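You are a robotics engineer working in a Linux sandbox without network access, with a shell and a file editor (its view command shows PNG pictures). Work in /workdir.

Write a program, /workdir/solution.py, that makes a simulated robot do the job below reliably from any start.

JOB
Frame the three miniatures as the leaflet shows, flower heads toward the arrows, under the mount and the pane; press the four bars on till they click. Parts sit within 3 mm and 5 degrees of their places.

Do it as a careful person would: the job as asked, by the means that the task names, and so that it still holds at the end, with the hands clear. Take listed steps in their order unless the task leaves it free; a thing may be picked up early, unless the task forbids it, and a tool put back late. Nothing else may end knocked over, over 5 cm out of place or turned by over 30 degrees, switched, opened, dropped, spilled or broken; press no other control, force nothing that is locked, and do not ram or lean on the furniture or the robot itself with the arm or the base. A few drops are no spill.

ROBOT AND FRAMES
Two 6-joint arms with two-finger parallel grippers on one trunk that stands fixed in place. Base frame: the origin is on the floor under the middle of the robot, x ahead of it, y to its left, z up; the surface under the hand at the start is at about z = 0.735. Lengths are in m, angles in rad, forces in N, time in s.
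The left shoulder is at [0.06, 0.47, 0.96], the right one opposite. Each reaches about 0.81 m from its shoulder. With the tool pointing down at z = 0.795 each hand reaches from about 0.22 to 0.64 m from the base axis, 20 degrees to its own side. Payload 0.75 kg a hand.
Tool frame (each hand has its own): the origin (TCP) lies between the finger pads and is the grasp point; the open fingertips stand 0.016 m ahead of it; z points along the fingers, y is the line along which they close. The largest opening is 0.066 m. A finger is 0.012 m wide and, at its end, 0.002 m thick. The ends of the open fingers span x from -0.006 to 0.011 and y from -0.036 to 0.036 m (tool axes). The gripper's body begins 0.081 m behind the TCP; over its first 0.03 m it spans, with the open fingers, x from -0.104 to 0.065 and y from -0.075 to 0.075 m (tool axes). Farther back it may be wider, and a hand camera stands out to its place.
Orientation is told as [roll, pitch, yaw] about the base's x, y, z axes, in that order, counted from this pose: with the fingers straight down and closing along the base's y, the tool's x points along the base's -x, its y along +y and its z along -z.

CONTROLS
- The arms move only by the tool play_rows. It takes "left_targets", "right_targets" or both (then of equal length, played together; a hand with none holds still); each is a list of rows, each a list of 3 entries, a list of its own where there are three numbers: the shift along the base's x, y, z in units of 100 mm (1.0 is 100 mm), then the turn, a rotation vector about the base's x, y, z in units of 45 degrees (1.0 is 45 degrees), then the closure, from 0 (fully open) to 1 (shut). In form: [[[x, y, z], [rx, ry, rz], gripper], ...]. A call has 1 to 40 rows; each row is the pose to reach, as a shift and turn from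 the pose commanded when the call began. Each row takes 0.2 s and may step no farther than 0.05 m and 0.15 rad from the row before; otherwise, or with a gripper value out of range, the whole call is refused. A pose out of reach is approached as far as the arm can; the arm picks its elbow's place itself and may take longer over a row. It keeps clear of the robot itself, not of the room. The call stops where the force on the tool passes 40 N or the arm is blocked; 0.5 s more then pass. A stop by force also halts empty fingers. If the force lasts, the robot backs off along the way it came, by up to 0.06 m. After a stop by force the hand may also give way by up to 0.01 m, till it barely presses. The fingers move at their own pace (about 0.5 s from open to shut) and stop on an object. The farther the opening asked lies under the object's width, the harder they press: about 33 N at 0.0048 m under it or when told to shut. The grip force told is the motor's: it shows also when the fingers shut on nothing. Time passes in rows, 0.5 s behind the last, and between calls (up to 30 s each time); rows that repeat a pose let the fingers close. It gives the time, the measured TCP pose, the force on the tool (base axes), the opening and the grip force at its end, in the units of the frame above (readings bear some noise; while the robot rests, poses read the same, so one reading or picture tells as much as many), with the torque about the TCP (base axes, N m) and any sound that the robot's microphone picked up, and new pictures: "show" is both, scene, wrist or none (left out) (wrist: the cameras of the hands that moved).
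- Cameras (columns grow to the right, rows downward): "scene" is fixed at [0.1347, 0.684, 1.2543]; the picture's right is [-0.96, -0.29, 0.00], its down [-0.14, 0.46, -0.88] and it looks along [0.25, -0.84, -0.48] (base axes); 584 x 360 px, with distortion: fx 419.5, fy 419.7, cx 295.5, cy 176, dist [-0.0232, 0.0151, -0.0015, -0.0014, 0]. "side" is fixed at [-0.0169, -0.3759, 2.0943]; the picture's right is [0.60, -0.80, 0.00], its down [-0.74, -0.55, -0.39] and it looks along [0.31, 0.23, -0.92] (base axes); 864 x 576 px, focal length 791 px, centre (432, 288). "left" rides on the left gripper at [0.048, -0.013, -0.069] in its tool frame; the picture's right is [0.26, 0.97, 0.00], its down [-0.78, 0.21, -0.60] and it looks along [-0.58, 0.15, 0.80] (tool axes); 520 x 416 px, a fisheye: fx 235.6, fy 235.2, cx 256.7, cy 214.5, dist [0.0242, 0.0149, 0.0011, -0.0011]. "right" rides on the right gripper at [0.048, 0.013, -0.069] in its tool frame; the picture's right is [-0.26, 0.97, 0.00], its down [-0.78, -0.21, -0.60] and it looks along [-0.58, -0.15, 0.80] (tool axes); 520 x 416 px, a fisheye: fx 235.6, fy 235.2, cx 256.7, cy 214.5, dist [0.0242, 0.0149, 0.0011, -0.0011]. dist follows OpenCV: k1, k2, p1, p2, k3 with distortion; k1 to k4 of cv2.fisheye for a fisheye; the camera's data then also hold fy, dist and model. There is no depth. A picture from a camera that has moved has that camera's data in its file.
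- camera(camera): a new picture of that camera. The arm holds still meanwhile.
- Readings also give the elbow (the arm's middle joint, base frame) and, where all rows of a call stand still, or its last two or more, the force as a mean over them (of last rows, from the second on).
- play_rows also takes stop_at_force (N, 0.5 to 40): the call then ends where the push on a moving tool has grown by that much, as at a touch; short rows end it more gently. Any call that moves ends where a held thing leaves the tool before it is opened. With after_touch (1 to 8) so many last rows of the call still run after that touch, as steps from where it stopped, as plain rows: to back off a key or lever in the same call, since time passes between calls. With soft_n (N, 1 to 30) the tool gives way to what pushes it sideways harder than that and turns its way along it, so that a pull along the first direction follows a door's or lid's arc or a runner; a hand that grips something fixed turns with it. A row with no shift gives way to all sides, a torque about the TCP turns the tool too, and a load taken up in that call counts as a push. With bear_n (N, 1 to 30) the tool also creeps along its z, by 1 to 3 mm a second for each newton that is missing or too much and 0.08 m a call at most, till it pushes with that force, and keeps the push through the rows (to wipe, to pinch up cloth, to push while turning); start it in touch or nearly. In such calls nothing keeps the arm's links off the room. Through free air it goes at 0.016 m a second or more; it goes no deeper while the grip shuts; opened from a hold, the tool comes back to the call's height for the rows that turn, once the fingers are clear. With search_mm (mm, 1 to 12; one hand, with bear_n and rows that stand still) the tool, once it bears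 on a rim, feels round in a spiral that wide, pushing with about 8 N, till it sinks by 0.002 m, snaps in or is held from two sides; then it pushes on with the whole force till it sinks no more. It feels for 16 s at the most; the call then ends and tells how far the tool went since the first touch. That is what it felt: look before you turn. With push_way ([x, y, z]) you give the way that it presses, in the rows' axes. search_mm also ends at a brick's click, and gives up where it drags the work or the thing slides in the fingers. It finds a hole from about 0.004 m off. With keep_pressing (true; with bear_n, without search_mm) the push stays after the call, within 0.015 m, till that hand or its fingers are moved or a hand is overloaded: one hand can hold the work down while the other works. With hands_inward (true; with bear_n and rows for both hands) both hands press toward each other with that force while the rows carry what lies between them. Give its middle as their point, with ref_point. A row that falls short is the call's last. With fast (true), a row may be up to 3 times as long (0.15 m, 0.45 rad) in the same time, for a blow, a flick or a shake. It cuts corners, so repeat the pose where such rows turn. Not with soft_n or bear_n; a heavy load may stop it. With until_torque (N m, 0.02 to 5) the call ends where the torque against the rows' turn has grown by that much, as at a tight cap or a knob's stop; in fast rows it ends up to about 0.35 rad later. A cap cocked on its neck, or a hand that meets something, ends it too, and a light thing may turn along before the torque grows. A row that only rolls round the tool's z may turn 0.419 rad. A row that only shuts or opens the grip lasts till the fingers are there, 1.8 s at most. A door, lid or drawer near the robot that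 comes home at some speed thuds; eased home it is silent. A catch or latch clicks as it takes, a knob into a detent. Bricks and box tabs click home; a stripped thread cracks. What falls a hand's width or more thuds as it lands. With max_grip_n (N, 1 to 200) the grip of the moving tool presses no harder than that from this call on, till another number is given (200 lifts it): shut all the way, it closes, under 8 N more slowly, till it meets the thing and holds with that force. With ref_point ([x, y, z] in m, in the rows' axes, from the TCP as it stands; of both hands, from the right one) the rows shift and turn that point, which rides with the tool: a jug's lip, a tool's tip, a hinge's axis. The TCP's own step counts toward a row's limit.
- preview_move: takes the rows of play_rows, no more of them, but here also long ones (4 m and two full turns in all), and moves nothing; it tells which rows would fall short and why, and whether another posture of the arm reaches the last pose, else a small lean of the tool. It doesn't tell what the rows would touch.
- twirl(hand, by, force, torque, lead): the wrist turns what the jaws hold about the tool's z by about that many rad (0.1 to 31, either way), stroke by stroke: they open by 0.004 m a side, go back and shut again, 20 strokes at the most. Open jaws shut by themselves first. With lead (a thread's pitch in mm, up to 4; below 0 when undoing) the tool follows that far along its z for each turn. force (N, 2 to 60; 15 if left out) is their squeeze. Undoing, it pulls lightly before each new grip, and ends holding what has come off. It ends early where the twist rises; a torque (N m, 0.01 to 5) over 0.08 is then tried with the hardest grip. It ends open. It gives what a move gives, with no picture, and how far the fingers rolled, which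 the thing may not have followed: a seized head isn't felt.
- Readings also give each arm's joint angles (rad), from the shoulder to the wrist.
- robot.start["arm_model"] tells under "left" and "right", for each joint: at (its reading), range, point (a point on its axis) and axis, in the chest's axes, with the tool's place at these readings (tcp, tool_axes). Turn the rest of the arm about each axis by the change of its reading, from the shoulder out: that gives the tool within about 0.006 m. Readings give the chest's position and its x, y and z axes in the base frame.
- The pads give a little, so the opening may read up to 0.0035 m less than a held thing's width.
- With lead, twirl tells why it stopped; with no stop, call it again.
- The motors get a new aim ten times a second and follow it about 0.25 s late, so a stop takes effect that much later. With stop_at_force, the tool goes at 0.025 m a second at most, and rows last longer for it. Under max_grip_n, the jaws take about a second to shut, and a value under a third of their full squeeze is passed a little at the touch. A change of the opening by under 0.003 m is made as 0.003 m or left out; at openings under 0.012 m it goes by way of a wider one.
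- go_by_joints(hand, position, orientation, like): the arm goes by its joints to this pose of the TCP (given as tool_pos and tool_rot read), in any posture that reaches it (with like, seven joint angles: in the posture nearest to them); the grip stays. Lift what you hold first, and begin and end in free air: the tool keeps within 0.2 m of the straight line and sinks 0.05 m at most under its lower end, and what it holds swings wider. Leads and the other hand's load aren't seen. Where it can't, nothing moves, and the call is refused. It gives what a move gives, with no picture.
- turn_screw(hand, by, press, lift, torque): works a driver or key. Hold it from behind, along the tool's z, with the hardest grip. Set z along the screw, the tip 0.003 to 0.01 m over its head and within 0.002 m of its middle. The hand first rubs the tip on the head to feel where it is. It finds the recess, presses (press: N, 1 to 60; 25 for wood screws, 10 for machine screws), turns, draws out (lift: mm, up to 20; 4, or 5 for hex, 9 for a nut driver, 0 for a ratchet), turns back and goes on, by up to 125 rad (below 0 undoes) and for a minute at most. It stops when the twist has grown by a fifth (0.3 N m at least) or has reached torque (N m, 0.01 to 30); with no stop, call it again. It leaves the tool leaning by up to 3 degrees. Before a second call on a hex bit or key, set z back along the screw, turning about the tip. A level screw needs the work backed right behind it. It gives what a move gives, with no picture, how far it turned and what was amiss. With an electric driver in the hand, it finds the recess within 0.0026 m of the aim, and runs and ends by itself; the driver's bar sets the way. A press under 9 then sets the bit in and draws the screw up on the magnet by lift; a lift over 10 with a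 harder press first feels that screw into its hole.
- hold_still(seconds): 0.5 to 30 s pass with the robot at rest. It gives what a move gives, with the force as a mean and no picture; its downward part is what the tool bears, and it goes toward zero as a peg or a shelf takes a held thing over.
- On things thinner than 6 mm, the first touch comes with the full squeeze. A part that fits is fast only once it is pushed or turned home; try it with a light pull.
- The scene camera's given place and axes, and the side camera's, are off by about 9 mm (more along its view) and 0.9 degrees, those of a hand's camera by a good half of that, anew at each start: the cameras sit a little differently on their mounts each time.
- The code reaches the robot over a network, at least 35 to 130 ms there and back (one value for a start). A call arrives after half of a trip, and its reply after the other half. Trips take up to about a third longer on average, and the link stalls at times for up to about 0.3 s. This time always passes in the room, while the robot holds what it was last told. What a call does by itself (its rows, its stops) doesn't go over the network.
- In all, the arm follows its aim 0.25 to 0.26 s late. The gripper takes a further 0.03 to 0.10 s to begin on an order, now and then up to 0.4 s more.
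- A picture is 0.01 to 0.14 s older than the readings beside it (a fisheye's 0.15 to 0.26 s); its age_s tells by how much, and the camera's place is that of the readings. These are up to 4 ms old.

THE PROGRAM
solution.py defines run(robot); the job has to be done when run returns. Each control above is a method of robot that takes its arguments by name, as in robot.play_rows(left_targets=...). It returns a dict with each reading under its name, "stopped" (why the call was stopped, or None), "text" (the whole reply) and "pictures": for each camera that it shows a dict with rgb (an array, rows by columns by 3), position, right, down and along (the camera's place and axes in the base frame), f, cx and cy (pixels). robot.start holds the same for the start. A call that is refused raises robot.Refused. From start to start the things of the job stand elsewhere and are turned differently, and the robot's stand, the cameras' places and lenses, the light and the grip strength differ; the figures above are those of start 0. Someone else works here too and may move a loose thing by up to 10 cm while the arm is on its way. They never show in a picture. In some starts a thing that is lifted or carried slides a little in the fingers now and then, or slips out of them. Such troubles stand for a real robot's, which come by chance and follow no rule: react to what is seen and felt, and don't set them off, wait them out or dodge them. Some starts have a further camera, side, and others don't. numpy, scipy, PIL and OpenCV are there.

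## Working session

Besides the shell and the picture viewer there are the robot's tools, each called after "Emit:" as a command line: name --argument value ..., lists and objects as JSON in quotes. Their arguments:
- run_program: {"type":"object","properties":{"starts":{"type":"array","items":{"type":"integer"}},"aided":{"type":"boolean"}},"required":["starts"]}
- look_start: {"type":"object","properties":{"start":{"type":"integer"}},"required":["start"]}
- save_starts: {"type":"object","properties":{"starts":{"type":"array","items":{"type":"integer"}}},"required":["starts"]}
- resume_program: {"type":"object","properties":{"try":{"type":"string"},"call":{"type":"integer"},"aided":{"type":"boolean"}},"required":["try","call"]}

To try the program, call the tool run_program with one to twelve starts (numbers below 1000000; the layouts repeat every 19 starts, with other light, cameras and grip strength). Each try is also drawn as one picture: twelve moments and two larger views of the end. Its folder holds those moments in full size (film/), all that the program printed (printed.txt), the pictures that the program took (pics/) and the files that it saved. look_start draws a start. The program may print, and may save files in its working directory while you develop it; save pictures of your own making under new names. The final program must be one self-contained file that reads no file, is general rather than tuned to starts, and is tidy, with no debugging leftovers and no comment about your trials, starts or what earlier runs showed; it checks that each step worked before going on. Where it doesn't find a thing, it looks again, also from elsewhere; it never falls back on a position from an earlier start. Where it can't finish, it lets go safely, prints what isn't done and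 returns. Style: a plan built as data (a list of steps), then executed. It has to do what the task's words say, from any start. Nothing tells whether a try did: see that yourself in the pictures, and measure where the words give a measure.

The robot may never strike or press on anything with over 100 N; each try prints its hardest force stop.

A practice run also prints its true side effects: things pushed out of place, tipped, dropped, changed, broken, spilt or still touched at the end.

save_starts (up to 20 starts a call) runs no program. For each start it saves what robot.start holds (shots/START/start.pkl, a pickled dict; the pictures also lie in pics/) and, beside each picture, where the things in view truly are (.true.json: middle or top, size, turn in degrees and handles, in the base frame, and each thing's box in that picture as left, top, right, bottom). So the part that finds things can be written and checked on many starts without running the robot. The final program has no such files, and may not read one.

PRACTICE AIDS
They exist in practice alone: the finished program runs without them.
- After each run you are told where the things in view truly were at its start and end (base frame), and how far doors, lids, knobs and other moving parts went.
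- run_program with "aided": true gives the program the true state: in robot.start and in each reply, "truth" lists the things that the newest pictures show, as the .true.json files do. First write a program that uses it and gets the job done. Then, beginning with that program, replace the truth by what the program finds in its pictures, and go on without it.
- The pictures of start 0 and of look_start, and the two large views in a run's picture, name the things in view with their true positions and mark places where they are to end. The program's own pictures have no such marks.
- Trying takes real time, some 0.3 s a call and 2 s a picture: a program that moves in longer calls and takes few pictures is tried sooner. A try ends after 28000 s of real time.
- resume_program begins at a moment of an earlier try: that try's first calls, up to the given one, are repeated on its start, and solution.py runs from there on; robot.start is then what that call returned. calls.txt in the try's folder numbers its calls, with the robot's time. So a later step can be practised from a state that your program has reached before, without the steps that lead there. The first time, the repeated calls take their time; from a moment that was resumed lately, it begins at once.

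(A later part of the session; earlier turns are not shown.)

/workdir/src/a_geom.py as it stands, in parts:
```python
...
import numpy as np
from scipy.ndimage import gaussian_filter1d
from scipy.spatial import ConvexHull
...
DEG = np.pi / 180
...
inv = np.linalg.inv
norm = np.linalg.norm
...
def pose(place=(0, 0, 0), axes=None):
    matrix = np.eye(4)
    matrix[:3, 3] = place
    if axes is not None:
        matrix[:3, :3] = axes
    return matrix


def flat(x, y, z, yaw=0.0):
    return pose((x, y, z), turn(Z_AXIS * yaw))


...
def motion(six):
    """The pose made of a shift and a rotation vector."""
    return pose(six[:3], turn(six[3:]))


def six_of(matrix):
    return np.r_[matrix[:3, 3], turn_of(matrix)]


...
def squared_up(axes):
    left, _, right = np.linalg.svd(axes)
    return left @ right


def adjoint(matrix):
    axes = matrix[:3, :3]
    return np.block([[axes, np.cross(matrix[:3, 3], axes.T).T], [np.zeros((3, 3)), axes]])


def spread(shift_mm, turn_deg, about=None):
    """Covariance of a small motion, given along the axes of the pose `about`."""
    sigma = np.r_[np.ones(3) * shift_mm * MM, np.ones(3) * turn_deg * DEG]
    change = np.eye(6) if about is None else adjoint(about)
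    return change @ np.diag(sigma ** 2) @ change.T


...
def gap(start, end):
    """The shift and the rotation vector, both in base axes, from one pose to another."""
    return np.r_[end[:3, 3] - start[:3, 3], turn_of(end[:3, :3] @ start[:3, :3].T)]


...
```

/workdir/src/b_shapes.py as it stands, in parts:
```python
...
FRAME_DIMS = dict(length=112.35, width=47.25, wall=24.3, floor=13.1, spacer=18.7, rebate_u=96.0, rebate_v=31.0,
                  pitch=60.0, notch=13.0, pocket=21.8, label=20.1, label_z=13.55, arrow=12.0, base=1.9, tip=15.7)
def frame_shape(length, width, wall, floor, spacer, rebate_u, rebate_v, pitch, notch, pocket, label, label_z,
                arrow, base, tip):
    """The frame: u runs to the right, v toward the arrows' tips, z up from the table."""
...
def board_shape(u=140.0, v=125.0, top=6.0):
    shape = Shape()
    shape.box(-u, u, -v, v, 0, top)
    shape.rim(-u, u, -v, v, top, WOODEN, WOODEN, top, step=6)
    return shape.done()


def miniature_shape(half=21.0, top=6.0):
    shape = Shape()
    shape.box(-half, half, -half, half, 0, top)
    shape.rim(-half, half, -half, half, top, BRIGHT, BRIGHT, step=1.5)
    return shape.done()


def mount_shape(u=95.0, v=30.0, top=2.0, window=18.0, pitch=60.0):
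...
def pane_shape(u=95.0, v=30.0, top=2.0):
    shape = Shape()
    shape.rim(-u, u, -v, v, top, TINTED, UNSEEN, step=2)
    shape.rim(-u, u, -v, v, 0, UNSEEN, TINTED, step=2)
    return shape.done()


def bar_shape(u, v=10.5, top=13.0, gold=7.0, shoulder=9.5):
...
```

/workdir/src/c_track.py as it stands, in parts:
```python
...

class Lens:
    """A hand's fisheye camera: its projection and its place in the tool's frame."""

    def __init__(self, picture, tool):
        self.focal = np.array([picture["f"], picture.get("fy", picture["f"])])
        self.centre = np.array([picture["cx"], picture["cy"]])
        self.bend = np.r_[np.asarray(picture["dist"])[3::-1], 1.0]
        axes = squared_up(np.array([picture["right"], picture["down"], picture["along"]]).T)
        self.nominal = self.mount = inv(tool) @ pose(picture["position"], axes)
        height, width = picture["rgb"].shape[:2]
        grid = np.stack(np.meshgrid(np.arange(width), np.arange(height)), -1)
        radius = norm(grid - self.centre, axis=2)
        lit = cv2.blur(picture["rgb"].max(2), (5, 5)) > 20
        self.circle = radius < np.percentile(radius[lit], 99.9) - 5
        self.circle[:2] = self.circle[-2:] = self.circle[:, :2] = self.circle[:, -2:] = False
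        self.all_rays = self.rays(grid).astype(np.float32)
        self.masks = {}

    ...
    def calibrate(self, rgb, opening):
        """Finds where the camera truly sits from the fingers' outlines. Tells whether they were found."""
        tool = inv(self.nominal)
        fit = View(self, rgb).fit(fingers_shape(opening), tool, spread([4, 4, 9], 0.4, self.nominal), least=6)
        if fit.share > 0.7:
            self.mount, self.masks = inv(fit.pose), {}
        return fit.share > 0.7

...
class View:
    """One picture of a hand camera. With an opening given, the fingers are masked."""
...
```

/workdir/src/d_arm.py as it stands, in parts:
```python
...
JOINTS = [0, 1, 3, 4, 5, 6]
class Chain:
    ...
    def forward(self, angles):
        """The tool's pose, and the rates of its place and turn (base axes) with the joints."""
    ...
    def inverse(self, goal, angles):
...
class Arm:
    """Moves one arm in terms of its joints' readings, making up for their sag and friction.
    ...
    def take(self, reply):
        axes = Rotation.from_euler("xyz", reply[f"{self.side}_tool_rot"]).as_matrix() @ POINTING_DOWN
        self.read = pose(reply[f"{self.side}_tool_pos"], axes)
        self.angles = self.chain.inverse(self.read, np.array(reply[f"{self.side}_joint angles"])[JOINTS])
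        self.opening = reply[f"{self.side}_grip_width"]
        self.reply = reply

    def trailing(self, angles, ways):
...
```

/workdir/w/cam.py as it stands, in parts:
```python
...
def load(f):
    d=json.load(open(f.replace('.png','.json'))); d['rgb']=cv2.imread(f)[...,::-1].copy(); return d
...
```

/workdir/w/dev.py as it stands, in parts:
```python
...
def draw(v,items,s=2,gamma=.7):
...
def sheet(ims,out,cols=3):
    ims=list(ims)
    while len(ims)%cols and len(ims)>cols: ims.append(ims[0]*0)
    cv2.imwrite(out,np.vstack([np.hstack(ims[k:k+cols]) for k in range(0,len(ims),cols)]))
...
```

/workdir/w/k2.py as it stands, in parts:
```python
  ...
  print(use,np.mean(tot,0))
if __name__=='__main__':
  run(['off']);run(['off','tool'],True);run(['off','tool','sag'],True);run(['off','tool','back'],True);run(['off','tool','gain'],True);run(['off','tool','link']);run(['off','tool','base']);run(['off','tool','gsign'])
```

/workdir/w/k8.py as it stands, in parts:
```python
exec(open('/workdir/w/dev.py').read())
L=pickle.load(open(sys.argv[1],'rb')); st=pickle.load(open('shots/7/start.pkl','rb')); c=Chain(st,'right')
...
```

Emit:
run_program --starts '[7]'

```text
start 7: the program ran to its end; ended at 763 s after 207 calls; force stops 0; side effects: none; picture: runs/006_start7/film.png
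truly, at the start (base frame, m): triple picture frame middle [0.473, 0.077, 0.751], turned -95.0 degrees; pink cosmos miniature middle [0.38, 0.283, 0.749], turned -85.0 degrees; purple agapanthus miniature middle [0.366, 0.442, 0.749], turned -85.0 degrees; yellow daisy miniature middle [0.373, 0.363, 0.749], turned -85.0 degrees; green window mount middle [0.458, 0.37, 0.75], turned -85.0 degrees; clear pane middle [0.547, 0.377, 0.75], turned -85.0 degrees; long frame bar middle [0.617, -0.18, 0.746], turned -179.0 degrees; long frame bar middle [0.475, -0.22, 0.747], turned -90.0 degrees; short frame bar middle [0.307, -0.222, 0.745], turned 113.0 degrees; short frame bar middle [0.324, 0.022, 0.741], turned 156.0 degrees; board for pictures middle [0.458, 0.37, 0.742], turned -85.0 degrees; leaflet middle [0.672, 0.065, 0.882], turned -90.0 degrees; board for frame bars middle [0.45, -0.22, 0.738], turned -90.0 degrees
truly, at the end (base frame, m): triple picture frame middle [0.473, 0.077, 0.751], turned -95.0 degrees; pink cosmos miniature middle [0.38, 0.283, 0.749], turned -85.0 degrees; purple agapanthus miniature middle [0.366, 0.442, 0.749], turned -85.0 degrees; yellow daisy miniature middle [0.373, 0.363, 0.749], turned -85.0 degrees; green window mount middle [0.458, 0.37, 0.75], turned -85.0 degrees; clear pane middle [0.547, 0.377, 0.75], turned -85.0 degrees; long frame bar middle [0.617, -0.18, 0.746], turned -179.0 degrees; long frame bar middle [0.475, -0.22, 0.747], turned -90.0 degrees; short frame bar middle [0.307, -0.222, 0.745], turned 113.0 degrees; short frame bar middle [0.324, 0.022, 0.741], turned 156.0 degrees; board for frame bars middle [0.45, -0.22, 0.738], turned -90.0 degrees; leaflet middle [0.672, 0.065, 0.882], turned -90.0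 degrees; board for pictures middle [0.458, 0.37, 0.742], turned -85.0 degrees
[ -1.83  -1.06   8.62 -16.01  -7.13   1.04  -0.74 -16.44 -10.99   6.07   0.12  -0.56   3.19  17.7    6.     3.33   2.76   3.24]
hold6 56.609437465667725 [0. 0. 0. 0. 0. 0.]
[[0.62 0.79 1.62 4.57 3.52 2.96]
 [0.63 0.51 1.19 3.75 2.94 2.39]
 [0.51 0.45 0.89 2.48 2.81 3.99]
 [0.79 0.55 0.63 1.9  3.27 2.42]
 [0.28 0.34 0.54 1.41 1.32 1.07]]
ramp 54.92415809631348 [0. 0. 0. 0. 0. 0.]
[[0.57 0.43 0.53 0.93 3.34 3.14]
 [0.62 0.51 0.9  2.46 3.18 3.23]
 [0.81 0.57 1.18 2.14 3.68 2.92]
 [0.88 0.83 1.91 2.72 2.57 2.53]
 [0.24 0.14 0.46 1.13 1.07 0.76]]
d20 100.19206261634827 [-1.21  3.72  2.35  0.36 -3.06  3.73]
[[1.11 0.8  4.04 6.18 4.45 1.46]
 [0.82 0.61 1.4  2.87 3.26 2.49]
 [0.58 0.68 1.15 2.66 3.17 1.06]
 [0.98 0.25 1.52 2.55 3.32 1.79]
 [0.17 0.21 0.22 1.36 0.01 1.51]]
d20slow 171.61051869392395 [-1.09 -0.38  8.52  1.01 -7.36 -0.17]
[[1.13 0.66 1.71 3.35 3.92 2.33]
 [0.79 0.67 2.16 2.51 3.31 2.98]
 [1.01 0.75 1.15 3.48 3.32 2.56]
 [0.78 0.84 2.56 4.21 4.42 2.26]
 [0.26 0.23 0.26 1.35 1.21 0.85]]
d10 62.987353563308716 [-1.92 -4.26  3.35  0.99 -4.    2.88]
[[0.85 0.91 3.42 5.11 5.54 1.63]
 [0.77 0.71 1.62 3.7  3.21 2.58]
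 [0.9  0.45 1.61 2.64 2.18 2.44]
 [0.96 0.64 2.18 3.94 3.92 1.75]
 [0.3  0.38 0.65 2.39 1.51 0.38]]
```

```bash
cd /workdir
cat runs/004_start1/pics/002_left.json; python3 -c "
import pickle
L=pickle.load(open('runs/004_start1/log.pkl','rb'))
p=L[3][2]['pictures']
for k,v in p.items(): print(k,{a:b for a,b in v.items() if a!='rgb'})
print({k:v for k,v in L[3][2].items() if k not in('pictures','truth','text')})
s=pickle.load(open('shots/0/start.pkl','rb')); print(s['arm_model'])
"; python3 - <<'E'
import re
t=open('/workdir/w/truth.txt').read().split('--- ')[1:]
for s in t:
    L=s.strip().split('\n'); o=[]
    for nm,k in (('triple','F'),('board for pic','P'),('board for frame','B'),('long','L'),('short','S'),('leaflet','lf')):
        for l in L[1:]:
            if l.startswith(nm):
                m=re.search(r'\[(.*?)\] \[.*?\] (\S+) (\S+)',l); c=eval(m[1]); o.append('%s(%.2f,%.2f,%d%s)'%(k,c[0],c[1],float(m[2]),'' if m[3]=='0' else ' t'+m[3]))
    print(L[0],' '.join(o))
E
```

```text
{"position": [0.2824, 0.184, 1.0145], "right": [-0.2545, 0.9669, 0.0127], "down": [0.7841, 0.1986, 0.588], "along": [0.5661, 0.1597, -0.8088], "f": 235.6, "cx": 256.7, "cy": 214.5, "fy": 235.2, "dist": [0.0242, 0.0149, 0.0011, -0.0011], "model": "fisheye", "age_s": 0.23}left {'position': array([0.3479, 0.0954, 0.9124]), 'right': array([0.9944, 0.0763, 0.0723]), 'down': array([ 0.0556, -0.9655,  0.2543]), 'along': array([ 0.0892, -0.2489, -0.9644]), 'f': 235.6, 'cx': 256.7, 'cy': 214.5, 'fy': 235.2, 'dist': array([ 0.0242,  0.0149,  0.0011, -0.0011]), 'model': 'fisheye', 'age_s': 0.227}
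{'stopped': None, 't': 7.5, 'left_tool_pos': [0.3555, 0.0767, 0.8294], 'left_tool_rot': [-0.027, 0.387, -1.745], 'left_contact_force': [-9.8, 16.5, 0.2], 'left_mean force': [-9.56, 16.08, 1.06], 'left_wrist_torque': [-0.18, -0.03, 0.04], 'left_grip_width': 0.066, 'left_finger_force': 0.0, 'left_joint angles': [1.021, 0.859, 0.0, 1.04, -0.234, 1.559, -0.679], 'left_elbow': [0.199, 0.2431, 1.111], 'right_tool_pos': [0.3001, -0.3998, 1.0035], 'right_tool_rot': [0.005, 0.005, 0.0], 'right_contact_force': [7.8, 2.8, 0.0], 'right_mean force': [7.92, 3.14, -0.32], 'right_wrist_torque': [0.0, -0.25, 0.02], 'right_grip_width': 0.066, 'right_finger_force': 0.0, 'right_joint angles': [0.279, -0.337, 0.0, 2.108, 0.005, 1.375, 0.278], 'right_elbow': [0.019, -0.482, 1.263], "left joints allow a turn about the tool's z of": [2.269, -3.665], 'chest position': [0.0002, -0.0, 0.9601], 'chest axes': [[1.0, 0.0, 0.0], [0.0, 1.0, 0.0], [0.0, 0.0, 1.0]]}
{'left': {'at': [1.06343, 0.36617, 0.0, 1.02451, 0.0, 1.764, 1.06221], 'range': [[-3.05433, 3.05433], [-1.81514, 1.22173], [0.0, 0.0], [0.03491, 3.10669], [-3.05433, 3.05433], [-1.8326, 2.19911], [-3.05433, 3.05433]], 'point': [[0.06, 0.47, -0.048], [0.06, 0.47, 0.0], [0.06, 0.47, 0.0], [0.1392, 0.3275, 0.2588], [0.2348, 0.1556, 0.2946], [0.2826, 0.0696, 0.3125], [0.2819, 0.0708, 0.2078]], 'axis': [[0.0, 0.0, -1.0], [0.874, 0.4859, 0.0], [0.0, 0.0, 0.0], [0.874, 0.4859, 0.0], [-0.478, 0.8599, -0.1791], [0.874, 0.4859, 0.0], [0.0064, -0.0114, 0.9999]], 'slides': [False, False, False, False, False, False, False], 'tcp': [0.2814, 0.0718, 0.1128], 'tool_axes': [[-1.0, 0.0005, 0.0056], [0.0005, 0.9999, 0.0114], [-0.0056, 0.0114, -0.9999]]}, 'right': {'at': [0.70703, 0.13771, 0.0, 1.60692, -0.0007, 1.40778, 0.70459], 'range': [[-3.05433, 3.05433],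 [-1.81514, 1.22173], [0.0, 0.0], [0.03491, 3.10669], [-3.05433, 3.05433], [-1.8326, 2.19911], [-3.05433, 3.05433]], 'point': [[0.06, -0.47, -0.0481], [0.06, -0.47, 0.0], [0.06, -0.47, 0.0], [0.1361, -0.4049, 0.289], [0.2859, -0.277, 0.2544], [0.3608, -0.213, 0.2371], [0.36, -0.2138, 0.1324]], 'axis': [[0.0, 0.0, 1.0], [-0.6496, 0.7602, 0.0], [0.0, 0.0, 0.0], [-0.6496, 0.7602, 0.0], [0.7488, 0.6398, -0.173], [-0.6497, 0.7602, -0.0006], [-0.0078, -0.0075, -0.9999]], 'slides': [False, False, False, False, False, False, False], 'tcp': [0.3593, -0.2145, 0.0374], 'tool_axes': [[-1.0, -0.0017, 0.0071], [-0.0018, 1.0, -0.0075], [-0.0071, -0.0075, -0.9999]]}}
0 F(0.45,-0.13,-82) P(0.44,0.17,-83) B(0.43,-0.42,-97) L(0.56,-0.26,-92 t2) L(0.45,-0.43,-97) S(0.68,-0.45,-102) S(0.34,-0.13,25) lf(0.67,-0.14,-90)
1 F(0.40,-0.03,-85) P(0.40,0.26,-83) B(0.38,-0.31,-96) L(0.50,-0.15,89 t2) L(0.40,-0.32,-96) S(0.29,-0.30,72) S(0.28,-0.18,-142) lf(0.62,-0.04,-90)
2 F(0.42,-0.12,-86) P(0.39,0.16,-89) B(0.40,-0.44,-93) L(0.55,-0.50,-129 t3) L(0.42,-0.44,-93) S(0.29,-0.08,-170) S(0.32,-0.30,102) lf(0.62,-0.13,-91) lf(0.62,-0.36,-90)
3 F(0.52,-0.14,-90) P(0.48,0.14,-86) B(0.49,-0.42,-89) L(0.57,-0.42,-89) L(0.51,-0.42,-89) S(0.61,-0.19,80) S(0.41,-0.10,149) lf(0.72,-0.14,-90)
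4 F(0.50,-0.03,-92) P(0.45,0.25,-87) B(0.45,-0.33,-87) L(0.54,-0.38,-93) L(0.48,-0.33,-87) S(0.33,-0.14,35) S(0.40,-0.09,141) lf(0.67,-0.04,-88)
5 F(0.41,-0.07,-91) P(0.40,0.21,-94) B(0.40,-0.37,-90) L(0.24,-0.38,89) L(0.42,-0.37,-90) S(0.53,-0.37,-172 t18) S(0.36,-0.29,-81) lf(0.61,-0.08,-89) lf(0.62,-0.32,-90)
6 F(0.50,-0.08,-96) P(0.51,0.21,-86) B(0.48,-0.38,-92) L(0.60,-0.43,-127) L(0.51,-0.38,-92) S(0.40,-0.40,-131) S(0.60,-0.16,101) lf(0.72,-0.09,-90)
7 F(0.47,0.08,-95) P(0.46,0.37,-85) B(0.45,-0.22,-90) L(0.62,-0.18,-179 t2) L(0.47,-0.22,-90) S(0.31,-0.22,113 t8) S(0.32,0.02,156) lf(0.67,0.07,-90)
8 F(0.40,0.07,-88) P(0.39,0.36,-85) B(0.40,-0.22,-90) L(0.25,-0.22,92) L(0.42,-0.22,-90) S(0.48,-0.10,-123) S(0.50,-0.20,100) lf(0.62,0.07,-90)
9 F(0.34,0.06,-98) P(0.34,0.35,-90) B(0.34,-0.23,-86) L(0.42,-0.22,-86) L(0.36,-0.23,-86) S(0.46,0.04,67) S(0.23,-0.23,125) lf(0.57,0.06,-90) lf(0.57,-0.17,-90)
10 F(0.36,0.06,-94) P(0.32,0.35,-96) B(0.35,-0.24,-88) L(0.52,-0.29,-63 t3) L(0.37,-0.24,-88) S(0.46,0.01,-16) S(0.32,-0.17,-33) lf(0.56,0.08,-90)
11 F(0.49,-0.13,-107) P(0.51,0.16,-89) B(0.48,-0.42,-93) L(0.54,-0.49,90) L(0.50,-0.42,-93) S(0.44,-0.49,-137) S(0.36,-0.32,-126) lf(0.72,-0.11,-90)
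12 F(0.45,-0.09,-82) P(0.41,0.21,-87) B(0.37,-0.40,-92) L(0.54,-0.44,-172 t2) L(0.40,-0.40,-92) S(0.29,-0.05,-27) S(0.32,-0.45,-47) lf(0.62,-0.09,-90) lf(0.62,-0.32,-90)
13 F(0.46,-0.03,-88) P(0.45,0.26,-81) B(0.45,-0.31,-89) L(0.56,-0.26,-87) L(0.47,-0.31,-89) S(0.30,-0.12,-96) S(0.28,-0.27,21) lf(0.67,-0.04,-90)
14 F(0.47,0.07,-90) P(0.46,0.36,-93) B(0.45,-0.22,-90) L(0.30,-0.26,-78 t6) L(0.47,-0.22,-90) S(0.36,0.11,73) S(0.34,0.02,-135) lf(0.67,0.07,-90)
15 F(0.41,0.02,-76) P(0.37,0.31,-93) B(0.40,-0.26,-90) L(0.25,-0.26,-74 t6) L(0.42,-0.26,-90) S(0.23,0.04,-165) S(0.50,-0.36,-95) lf(0.61,-0.01,-90)
16 F(0.59,-0.03,-89) P(0.54,0.25,-88) B(0.55,-0.32,-90) L(0.42,-0.14,79 t17) L(0.57,-0.32,-90) S(0.39,-0.29,78) S(0.39,-0.38,-118) lf(0.77,-0.02,-90)
17 F(0.43,-0.13,-98) P(0.40,0.16,-86) B(0.40,-0.41,-93) L(0.48,-0.42,-93) L(0.42,-0.41,-93) S(0.59,-0.46,-163) S(0.29,-0.09,135) lf(0.61,-0.13,-89) lf(0.62,-0.36,-90)
18 F(0.48,0.03,-88) P(0.42,0.30,-91) B(0.44,-0.25,-89) L(0.58,-0.31,-53 t4) L(0.46,-0.25,-89) S(0.34,0.05,168) S(0.40,-0.35,85) lf(0.66,0.02,-91)
19 F(0.45,-0.13,-82) P(0.44,0.17,-83) B(0.43,-0.42,-97) L(0.56,-0.26,-92 t2) L(0.45,-0.43,-97) S(0.68,-0.45,-102) S(0.34,-0.13,25) lf(0.67,-0.14,-90) lf(0.67,-0.36,-90)
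```

```bash
cd /workdir; cat > src/e_scene.py <<'E'
# ---------------------------------------------------------------- what is known about the scene

TABLE = 0.735


@dataclass(eq=False)
class Thing:
    """A thing and its pose: in the base frame, or in the tool's frame while a hand holds it."""
    name: str
    shape: Shape
    least: float = 3.0
    pose: np.ndarray = None
    holder: object = None
    slot: slice = None

    def now(self):
        return self.holder.tool() @ self.pose if self.holder else self.pose


class Scene:
    """A Kalman filter over the things' poses and over the errors of the arms' readings."""

    def __init__(self):
        self.doubt = np.zeros((0, 0))
        self.things, self.hands = [], []

    def enrol(self, doubt):
        self.doubt = block_diag(self.doubt, doubt)
        return slice(len(self.doubt) - len(doubt), len(self.doubt))

    def put(self, thing, at, doubt, holder=None):
        """Sets a thing's pose anew, whatever was known of it before."""
        if thing not in self.things:
            self.things.append(thing)
            thing.slot = self.enrol(doubt)
        thing.pose, thing.holder = at, holder
        self.doubt[thing.slot] = self.doubt[:, thing.slot] = 0
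        self.loosen(thing, doubt)

    def loosen(self, thing, doubt):
        self.doubt[thing.slot, thing.slot] += doubt

    def sight(self, hand, thing):
        """A thing's pose in a hand's camera, and the rates of that pose with the filter's values."""
        rates = np.zeros((6, len(self.doubt)))
        rates[:, thing.slot] = np.eye(6)
        at = thing.now()
        for mover, sign in ((thing.holder, 1), (hand, -1)):
            if mover:
                rates[:, mover.slot] += sign * adjoint(inv(at) @ mover.tool()) @ mover.error_rates()
        return inv(hand.camera()) @ at, rates

    def hiders(self, hand, thing):
        into = inv(hand.camera())
        return [(other.shape, into @ other.now()) for other in self.things if other is not thing]

    def match(self, hand, view, thing, extra=0):
        """Fits a thing to a picture. Gives the fit, and a function that takes it into the filter."""
        expected, rates = self.sight(hand, thing)
        doubt = rates @ self.doubt @ rates.T + spread(0.15, 0.1) + extra
        fit = view.fit(thing.shape, expected, doubt, self.hiders(hand, thing), thing.least)

        def accept():
            self.loosen(thing, extra)
            gain = self.doubt @ rates.T @ inv(doubt)
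            self.doubt -= gain @ (doubt - inv(inv(doubt) + fit.information)) @ gain.T
            self.doubt = (self.doubt + self.doubt.T) / 2
            self.correct(gain @ six_of(inv(expected) @ fit.pose))
        return fit, accept

    def correct(self, change):
        for thing in self.things:
            thing.pose = thing.pose @ motion(change[thing.slot])
        for hand in self.hands:
            hand.errors += change[hand.slot]
            self.doubt[hand.slot, hand.slot][:6, :6] += np.eye(6) * (0.04 * norm(change[hand.slot][:6])) ** 2


class Hand:
    """An arm with its camera, and where its tool truly is.

    The errors of its readings are six joint offsets, a shift of the shoulder, and a small rest
    at the tool that changes as the arm moves.
    """
    REST = spread(0.6, 0.25)

    def __init__(self, robot, scene, side):
        self.robot, self.scene, self.side = robot, scene, side
        self.arm = Arm(robot, side)
        self.chain = self.arm.chain
        self.lens = Lens(robot.start["pictures"][side], self.arm.read)
        self.calibrated = self.lens.calibrate(robot.start["pictures"][side]["rgb"], self.arm.opening)
        self.errors = np.zeros(15)
        self.slot = scene.enrol(block_diag(np.diag((np.r_[20, 8, 8, 30, 35, 55, 3, 3, 3] * 1e-3) ** 2), self.REST))
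        self.last_look = self.arm.read
        scene.hands.append(self)

    def tool(self, angles=None):
        angles = self.arm.angles if angles is None else angles
        return pose(self.errors[6:9]) @ self.chain.forward(angles + self.errors[:6])[0] @ motion(self.errors[9:])

    def camera(self):
        return self.tool() @ self.lens.mount

    def error_rates(self):
        tool, rates = self.chain.forward(self.arm.angles + self.errors[:6])
        return np.hstack([np.kron(np.eye(2), tool[:3, :3].T) @ np.hstack([rates, np.eye(6, 3)]), np.eye(6)])

    def angles_for(self, goal, near=None):
        near = self.arm.angles if near is None else near
        goal = pose(-self.errors[6:9]) @ goal @ inv(motion(self.errors[9:]))
        return self.chain.inverse(goal, near + self.errors[:6]) - self.errors[:6]

    def picture(self):
        picture = self.robot.camera(camera=self.side)["pictures"][self.side]
        self.arm.reads(camera_pose(picture) @ inv(self.lens.nominal))
        return self.view_of(picture)

    def view_of(self, picture):
        step = gap(self.last_look, self.arm.read)
        kept = np.exp(-0.01 - norm(step[:3]) / 0.3 - norm(step[3:]) / 1.5)
        rest, doubt = slice(self.slot.stop - 6, self.slot.stop), self.scene.doubt
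        self.errors[9:] *= kept
        doubt[rest] *= kept
        doubt[:, rest] *= kept
        doubt[rest, rest] += (1 - kept ** 2) * self.REST
        self.last_look = self.arm.read
        return View(self.lens, picture["rgb"], self.arm.opening)
E
python3 - <<'E'
import re
p='/workdir/src/a_geom.py'; s=open(p).read()
s=s.replace("from scipy.ndimage","from scipy.linalg import block_diag\nfrom scipy.ndimage"); open(p,'w').write(s)
p='/workdir/src/c_track.py'; s=open(p).read()
s=s.replace('''        axes = squared_up(np.array([picture["right"], picture["down"], picture["along"]]).T)
        self.nominal = self.mount = inv(tool) @ pose(picture["position"], axes)
''','''        self.nominal = self.mount = inv(tool) @ camera_pose(picture)
''').replace('''class Lens:''','''def camera_pose(picture):
    return pose(picture["position"], squared_up(np.array([picture["right"], picture["down"], picture["along"]]).T))


class Lens:''')
open(p,'w').write(s)
p='/workdir/src/d_arm.py'; s=open(p).read()
s=s.replace('''        self.read = pose(reply[f"{self.side}_tool_pos"], axes)
        self.angles = self.chain.inverse(self.read, np.array(reply[f"{self.side}_joint angles"])[JOINTS])
        self.opening = reply[f"{self.side}_grip_width"]
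        self.reply = reply
''','''        self.angles = np.array(reply[f"{self.side}_joint angles"])[JOINTS]
        self.reads(pose(reply[f"{self.side}_tool_pos"], axes))
        self.opening = reply[f"{self.side}_grip_width"]
        self.reply = reply

    def reads(self, tool):
        self.read, self.angles = tool, self.chain.inverse(tool, self.angles)
''')
open(p,'w').write(s)
E
cat > w/s1.py <<'E'
exec(open('/workdir/w/dev.py').read())
class Fake:
    def __init__(s,st): s.start=st
def from_truth(t):
    n=t['name']; c=t['centre']; y=t['yaw']*DEG; z=t['foot_top_z'][0]; f=spread([.1,.1,.3],[.1,.1,.1])
    if 'triple' in n: return Thing('frame',frame_shape(**FRAME_DIMS)),flat(c[0],c[1],z,y),f
    if 'miniature' in n: return Thing(n.split()[0],miniature_shape()),flat(c[0],c[1],z,y),f
    if 'mount' in n: return Thing('mount',mount_shape()),flat(c[0],c[1],z,y),f
    if 'pane' in n: return Thing('pane',pane_shape(),1.0),flat(c[0],c[1],z,y),f
    if 'board' in n: return Thing('board'+n.split()[2][0],board_shape()),flat(c[0],c[1],z,y),f
    if 'long' in n: return Thing('long',bar_shape(112.5)),flat(c[0],c[1],c[2]-.0065,y),spread([0,0,1],[5,2,0])
    if 'short' in n: return Thing('short',bar_shape(26)),flat(c[0],c[1],c[2]-.0065,y+np.pi/2),spread([0,0,1],[5,5,0])
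def replay(S,show=True):
    L=pickle.load(open(f'/workdir/runs/004_start{S}/log.pkl','rb')); st=L[0][2]
    sc=Scene(); H={h:Hand(Fake(st),sc,h) for h in('left','right')}
    for t in st['truth']:
        o=from_truth(t)
        if o: sc.put(o[0],o[1],o[2]+spread([3,3,0],[0,0,1.5]))
    sc.things.sort(key=lambda t:(t.name!='frame',not t.name.startswith('board'),t.name=='pane'))
    out=[]
    for i,(tag,cmd,r) in enumerate(L[1:]):
        if tag not in H or tag not in r.get('pictures',{}): continue
        h=H[tag]; h.arm.take(r); v=h.view_of(r['pictures'][tag]); s=''; t0=time.time(); its=[]
        for t in sc.things:
            if norm(t.pose[:3,3]-h.tool()[:3,3])>.3: continue
            fit,acc=sc.match(h,v,t); e=six_of(inv(sc.sight(h,t)[0])@fit.pose)
            ok=fit.share>.5 and fit.found>=12
            if ok: acc()
            if fit.found>3: s+=' %s%s %d/%.2f/%.2f'%(t.name,'' if ok else '!',fit.found,fit.share,fit.error); its.append((t,fit.pose,sc.hiders(h,t),ok))
        out.append((v,its))
        if show: print(i,tag[0],'%.1fs'%(time.time()-t0),s)
    for t in sc.things: print(t.name,t.pose[:3,3]*1e3,Rotation.from_matrix(t.pose[:3,:3]).as_euler('xyz',True),np.sqrt(np.diag(sc.doubt)[t.slot])*1e3)
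    for h in H.values(): print(h.errors*1e3)
    return out
if __name__=='__main__':
    out=replay(int(sys.argv[1]))
    for n,k in enumerate(sys.argv[2:]):
        sheet([draw(out[int(j)][0],[(t.shape,p,hd) for t,p,hd,ok in out[int(j)][1]]) for j in k.split(',')],'/workdir/w/%s.png'%'ab'[n],2)
E
python3 w/s1.py 1 16,19,22,25 44,47,50,53
```

```text
1 l 0.5s  boardp 141/1.00/0.14 pink 36/1.00/0.14 purple 31/1.00/0.27 yellow 35/1.00/0.21 mount 114/0.79/0.43 pane 45/0.82/0.48
2 l 0.4s  frame 309/0.89/0.31 boardp 40/1.00/0.08 pink 54/1.00/0.08 mount 65/0.75/0.51 short 13/0.66/0.28 pane 49/1.00/0.32
3 l 0.2s  frame 336/0.90/0.24 long 29/0.69/0.40 short 22/0.68/0.35
4 l 0.2s  frame 282/0.93/0.25 boardp 61/1.00/0.16 pink 31/1.00/0.04 mount 57/0.70/0.43 long 47/0.86/0.43 pane 30/0.94/0.36
5 l 0.1s  frame 259/0.91/0.24 boardp 34/1.00/0.08 pink! 10/1.00/0.06 mount 16/0.53/0.46 long 33/0.85/0.37 short! 4/0.86/0.50
6 l 0.2s  frame 298/0.99/0.26 boardp 29/1.00/0.11 pink! 9/1.00/0.18 mount 70/0.71/0.52 long 58/0.66/0.46 short 16/0.55/0.18 pane 59/1.00/0.32
7 l 0.2s  frame 203/0.94/0.21 boardp 75/0.99/0.22 pink 49/1.00/0.12 yellow 39/1.00/0.09 mount 114/0.68/0.43 short 20/0.61/0.30 pane 49/0.88/0.36
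8 l 0.1s  frame 149/0.94/0.30 boardp 80/0.99/0.12 pink 39/1.00/0.20 yellow 31/1.00/0.20 mount 76/0.71/0.46 short 28/0.65/0.22
9 l 0.1s  frame 280/0.96/0.22 boardp 77/1.00/0.13 pink 34/1.00/0.19 yellow 27/1.00/0.23 mount! 43/0.50/0.48 long 42/0.88/0.31
10 l 0.2s  frame 417/0.98/0.22 boardp 108/1.00/0.16 pink 40/1.00/0.16 purple 23/1.00/0.27 yellow 30/1.00/0.19 mount! 17/0.50/0.37 long 65/0.74/0.44 pane 32/0.96/0.38
11 l 0.2s  frame 437/0.90/0.24 boardp 84/1.00/0.15 mount 23/0.89/0.52 long 90/0.73/0.48 pane 34/0.67/0.43
12 l 0.2s  frame 335/0.99/0.23 boardp 64/1.00/0.15 pink 25/1.00/0.18 yellow! 9/1.00/0.15 mount 96/0.68/0.48 pane 55/0.97/0.42
13 l 0.1s  frame 288/0.99/0.19 boardp 50/1.00/0.15 pink 14/1.00/0.21 yellow! 4/1.00/0.24 mount 41/0.55/0.43 pane! 6/0.96/0.44
14 l 0.2s  frame 213/0.99/0.24 boardp 90/1.00/0.19 pink 31/1.00/0.22 yellow 24/1.00/0.28 mount 118/0.89/0.45 pane 29/0.76/0.28
15 l 0.1s  frame 327/0.98/0.21 pink 26/1.00/0.24 long 63/0.71/0.47 short 46/0.84/0.47
16 l 0.2s  boardp 94/1.00/0.12 pink 54/1.00/0.19 purple 28/1.00/0.18 yellow 22/1.00/0.21 mount 184/0.82/0.51 pane 92/0.99/0.36
17 l 0.1s  boardp 68/1.00/0.10 purple 45/0.99/0.17 yellow 62/1.00/0.10 mount 141/0.77/0.44 pane 93/0.99/0.28
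18 l 0.2s  boardp 105/1.00/0.16 pink 17/1.00/0.13 purple 36/1.00/0.13 yellow 51/1.00/0.07 mount 164/0.78/0.42 pane 107/0.99/0.27
19 l 0.2s  boardp 124/1.00/0.13 pink 32/1.00/0.19 purple 40/0.99/0.25 yellow 44/1.00/0.20 mount 187/0.83/0.44 pane 54/0.76/0.33
20 l 0.2s  boardp 118/1.00/0.17 pink 32/1.00/0.07 purple 37/1.00/0.17 yellow 48/1.00/0.20 mount 150/0.74/0.45 pane 75/0.95/0.43
21 l 0.2s  frame 71/0.99/0.14 boardp 113/1.00/0.13 pink 30/1.00/0.08 purple 37/1.00/0.18 yellow 48/1.00/0.18 mount 145/0.67/0.44 pane 55/0.95/0.38
22 l 0.2s  boardp 91/1.00/0.15 pink 51/1.00/0.16 purple 44/1.00/0.19 yellow 52/1.00/0.14 mount 144/0.74/0.40 pane 70/0.93/0.30
23 l 0.2s  frame 102/0.94/0.29 boardp 136/1.00/0.15 pink 56/1.00/0.19 purple 45/1.00/0.15 yellow 55/1.00/0.16 mount 145/0.82/0.40 pane 52/0.96/0.36
24 l 0.1s  boardp 110/1.00/0.12 pink! 6/1.00/0.17 purple 50/1.00/0.21 yellow 44/1.00/0.13 mount 108/0.81/0.41 pane 55/0.98/0.32
25 l 0.1s  boardp 125/1.00/0.14 pink 39/1.00/0.13 purple 45/1.00/0.28 yellow 45/1.00/0.15 mount 154/0.91/0.42 pane 52/0.92/0.43
26 l 0.1s  frame 30/0.98/0.18 boardp 110/1.00/0.13 pink 45/1.00/0.08 yellow 44/1.00/0.11 mount 224/0.83/0.42 pane 101/0.98/0.32
27 l 0.2s  frame 119/0.95/0.25 boardp 88/1.00/0.16 pink 46/1.00/0.11 yellow 33/1.00/0.05 mount 178/0.79/0.45 pane 110/1.00/0.31
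28 l 0.1s  boardp 106/1.00/0.12 pink 31/1.00/0.24 purple 46/0.99/0.15 yellow 42/1.00/0.12 mount 158/0.79/0.42 pane 90/0.98/0.38
29 l 0.1s  boardp 89/1.00/0.14 pink 26/0.99/0.25 purple 35/1.00/0.10 yellow 47/1.00/0.25 mount 201/0.89/0.44 pane 112/0.98/0.43
30 l 0.1s  boardp 141/1.00/0.15 pink 35/1.00/0.15 purple 31/1.00/0.25 yellow 35/1.00/0.21 mount 106/0.74/0.41 pane 33/0.59/0.36
32 r 0.5s  frame 234/0.98/0.23 boardf 122/1.00/0.16 long 61/0.65/0.34 long 85/0.74/0.27 short 38/0.99/0.36 short 43/0.95/0.22
33 r 0.2s  frame 335/1.00/0.24 long 105/0.81/0.46 short! 8/0.44/0.36 short 26/0.67/0.39
34 r 0.2s  frame 206/0.88/0.20 boardf 75/1.00/0.20 long 60/0.65/0.45 long 47/0.69/0.27 short! 9/0.42/0.52 short 13/0.62/0.36
35 r 0.2s  frame 304/0.98/0.24 boardf 55/0.98/0.14 long 71/0.94/0.40 long 54/0.69/0.22 short! 10/0.56/0.29 short 14/0.92/0.36
36 r 0.1s  frame 377/0.98/0.22 long 54/0.77/0.46 short 27/0.68/0.33
37 r 0.1s  frame 447/0.98/0.27 long 99/0.70/0.48 short 32/0.74/0.34
38 r 0.2s  frame 320/0.95/0.21 boardf 57/0.98/0.15 long 65/0.80/0.37 long! 11/0.48/0.46 short 12/0.51/0.45 short 39/0.66/0.41
39 r 0.2s  frame 301/0.92/0.22 boardf 49/0.98/0.16 pink 18/1.00/0.23 long 97/0.96/0.48 short 17/0.68/0.56 short 40/0.74/0.36
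40 r 0.2s  frame 343/0.96/0.25 boardf 74/1.00/0.22 long 38/0.90/0.41 long 76/0.66/0.15 short 31/0.71/0.37 short 57/0.87/0.45
41 r 0.2s  frame 332/0.96/0.27 boardf 49/0.98/0.17 pink! 4/1.00/0.30 long 50/0.98/0.41 long 42/0.69/0.15 short 45/0.72/0.34
42 r 0.2s  frame 364/0.97/0.24 boardf 54/0.98/0.12 long 57/0.95/0.52 long 65/0.68/0.13 short 34/0.99/0.25 short 53/0.72/0.32
43 r 0.1s  frame 402/0.98/0.25 long 90/0.88/0.45
44 r 0.1s  frame 257/0.98/0.22 boardf 48/1.00/0.17 long 79/0.85/0.46 long 70/0.68/0.21 short 49/0.74/0.36
45 r 0.1s  frame 450/0.97/0.22 pink 25/1.00/0.28 long 75/0.89/0.35
46 r 0.1s  frame 360/0.93/0.28 pink 20/1.00/0.34 long 121/0.66/0.32 short 47/0.78/0.50
47 r 0.1s  boardf 116/0.99/0.14 long 100/0.86/0.48 short 19/1.00/0.35 short 34/0.71/0.44
48 r 0.1s  boardf 92/0.99/0.13 long 138/0.99/0.43 short 49/0.97/0.42
49 r 0.2s  frame 200/0.92/0.31 boardf 68/1.00/0.13 long 43/0.81/0.51 long 107/0.68/0.28 short 57/0.72/0.19 short 20/0.68/0.52
50 r 0.1s  boardf 91/1.00/0.12 long 70/0.80/0.44 long 109/0.66/0.42 short 48/0.66/0.25
51 r 0.1s  boardf 110/1.00/0.14 long 65/0.87/0.43 long 128/0.86/0.45 short 51/1.00/0.31 short 40/0.79/0.42
52 r 0.2s  frame 215/0.97/0.26 boardf 80/0.99/0.11 long 26/0.84/0.58 long 138/0.73/0.31 short 51/0.99/0.44 short 58/0.85/0.51
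53 r 0.1s  boardf 106/1.00/0.16 long 21/0.66/0.73 long 115/0.81/0.45 short 63/0.97/0.48 short 41/0.71/0.41
54 r 0.2s  frame 124/0.98/0.24 boardf 111/0.98/0.13 long 34/0.91/0.54 long 89/0.66/0.11 short 48/0.79/0.35 short 64/0.82/0.54
55 r 0.2s  frame 221/0.99/0.22 boardf 108/1.00/0.15 long! 5/1.00/0.38 long 67/0.66/0.13 short 38/0.81/0.34 short 65/0.98/0.38
56 r 0.1s  boardf 96/1.00/0.13 long 98/0.92/0.37 long 109/0.67/0.15 short 41/0.72/0.19
57 r 0.1s  boardf 75/0.99/0.14 long 17/0.59/0.48 long 101/0.67/0.25 short 43/0.67/0.52
58 r 0.1s  boardf 94/1.00/0.14 long 36/0.87/0.40 long 100/0.67/0.31 short 46/0.72/0.28
59 r 0.1s  boardf 64/0.98/0.11 long 77/0.66/0.16 short 51/0.72/0.25
60 r 0.1s  boardf 87/1.00/0.13 long 85/0.65/0.21 short 43/0.71/0.20 short 21/0.63/0.35
61 r 0.2s  frame 228/0.97/0.25 boardf 122/1.00/0.13 long 68/0.67/0.40 long 80/0.73/0.28 short 28/0.72/0.13 short 48/0.86/0.33
frame [404.09 -30.32 735.56] [  0.12   0.01 -84.84] [0.81 0.8  0.15 0.94 0.68 2.39]
boardf [ 373.76 -314.46  734.47] [ -0.01  -0.08 -96.3 ] [0.81 1.09 0.22 1.07 0.91 2.48]
boardp [402.89 261.74 734.43] [  0.06  -0.05 -83.51] [0.82 0.97 0.13 0.93 0.79 2.45]
pink [327.34 172.58 746.03] [  0.02   0.03 -83.52] [0.79 0.88 0.15 1.65 1.59 3.43]
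purple [309.25 330.86 746.24] [  0.     0.06 -83.4 ] [0.8  1.09 0.19 1.7  1.66 4.15]
yellow [318.27 251.74 746.12] [  0.02   0.04 -83.46] [0.8  0.97 0.16 1.66 1.64 3.44]
mount [402.32 261.69 748.96] [  0.37  -0.02 -83.44] [0.82 0.97 0.14 1.47 1.04 2.54]
long [ 496.4  -155.26  738.19] [ 2.1   2.38 88.78] [0.9  0.91 0.29 5.89 2.53 3.5 ]
long [ 399.89 -317.26  741.1 ] [  4.17  -0.22 -96.42] [0.84 1.09 0.32 3.99 2.34 2.71]
short [ 292.21 -296.99  740.56] [ -2.69   0.13 161.35] [1.07 0.81 0.28 8.5  5.41 3.5 ]
short [ 275.97 -181.73  741.25] [ -4.1   -0.64 -51.89] [0.89 0.83 0.24 7.03 4.84 3.64]
pane [492.35 272.04 749.24] [  0.03  -0.08 -83.58] [0.91 0.98 0.19 1.41 1.32 2.8 ]
[  4.32  -8.57   3.4    1.17 -38.91  26.55  -6.21   1.62  -1.25  -0.15  -0.02   0.22   1.39   0.2   -1.2 ]
[ -3.68  -1.23  -1.97   0.38  14.36 -21.37   0.21   1.21  -0.25   0.12   0.12  -0.11  -3.54   0.65   0.98]
```

```bash
cd /workdir; cp w/a.png w/a0.png; python3 - <<'E'
import cv2
a=cv2.imread('/workdir/w/a.png'); print(a.shape)
import pickle,numpy as np
L=pickle.load(open('/workdir/runs/004_start1/log.pkl','rb'))
ims=[]
for i in (48,51,53,56):
    r=L[i+1][2]; im=r['pictures']['right']['rgb'][...,::-1]
    ims.append(cv2.resize((255*(im/255)**.65).astype(np.uint8),None,fx=1.9,fy=1.9,interpolation=cv2.INTER_CUBIC))
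cv2.imwrite('/workdir/w/b.png',np.vstack([np.hstack(ims[:2]),np.hstack(ims[2:])]))
E
```

```text
(1664, 2080, 3)
```

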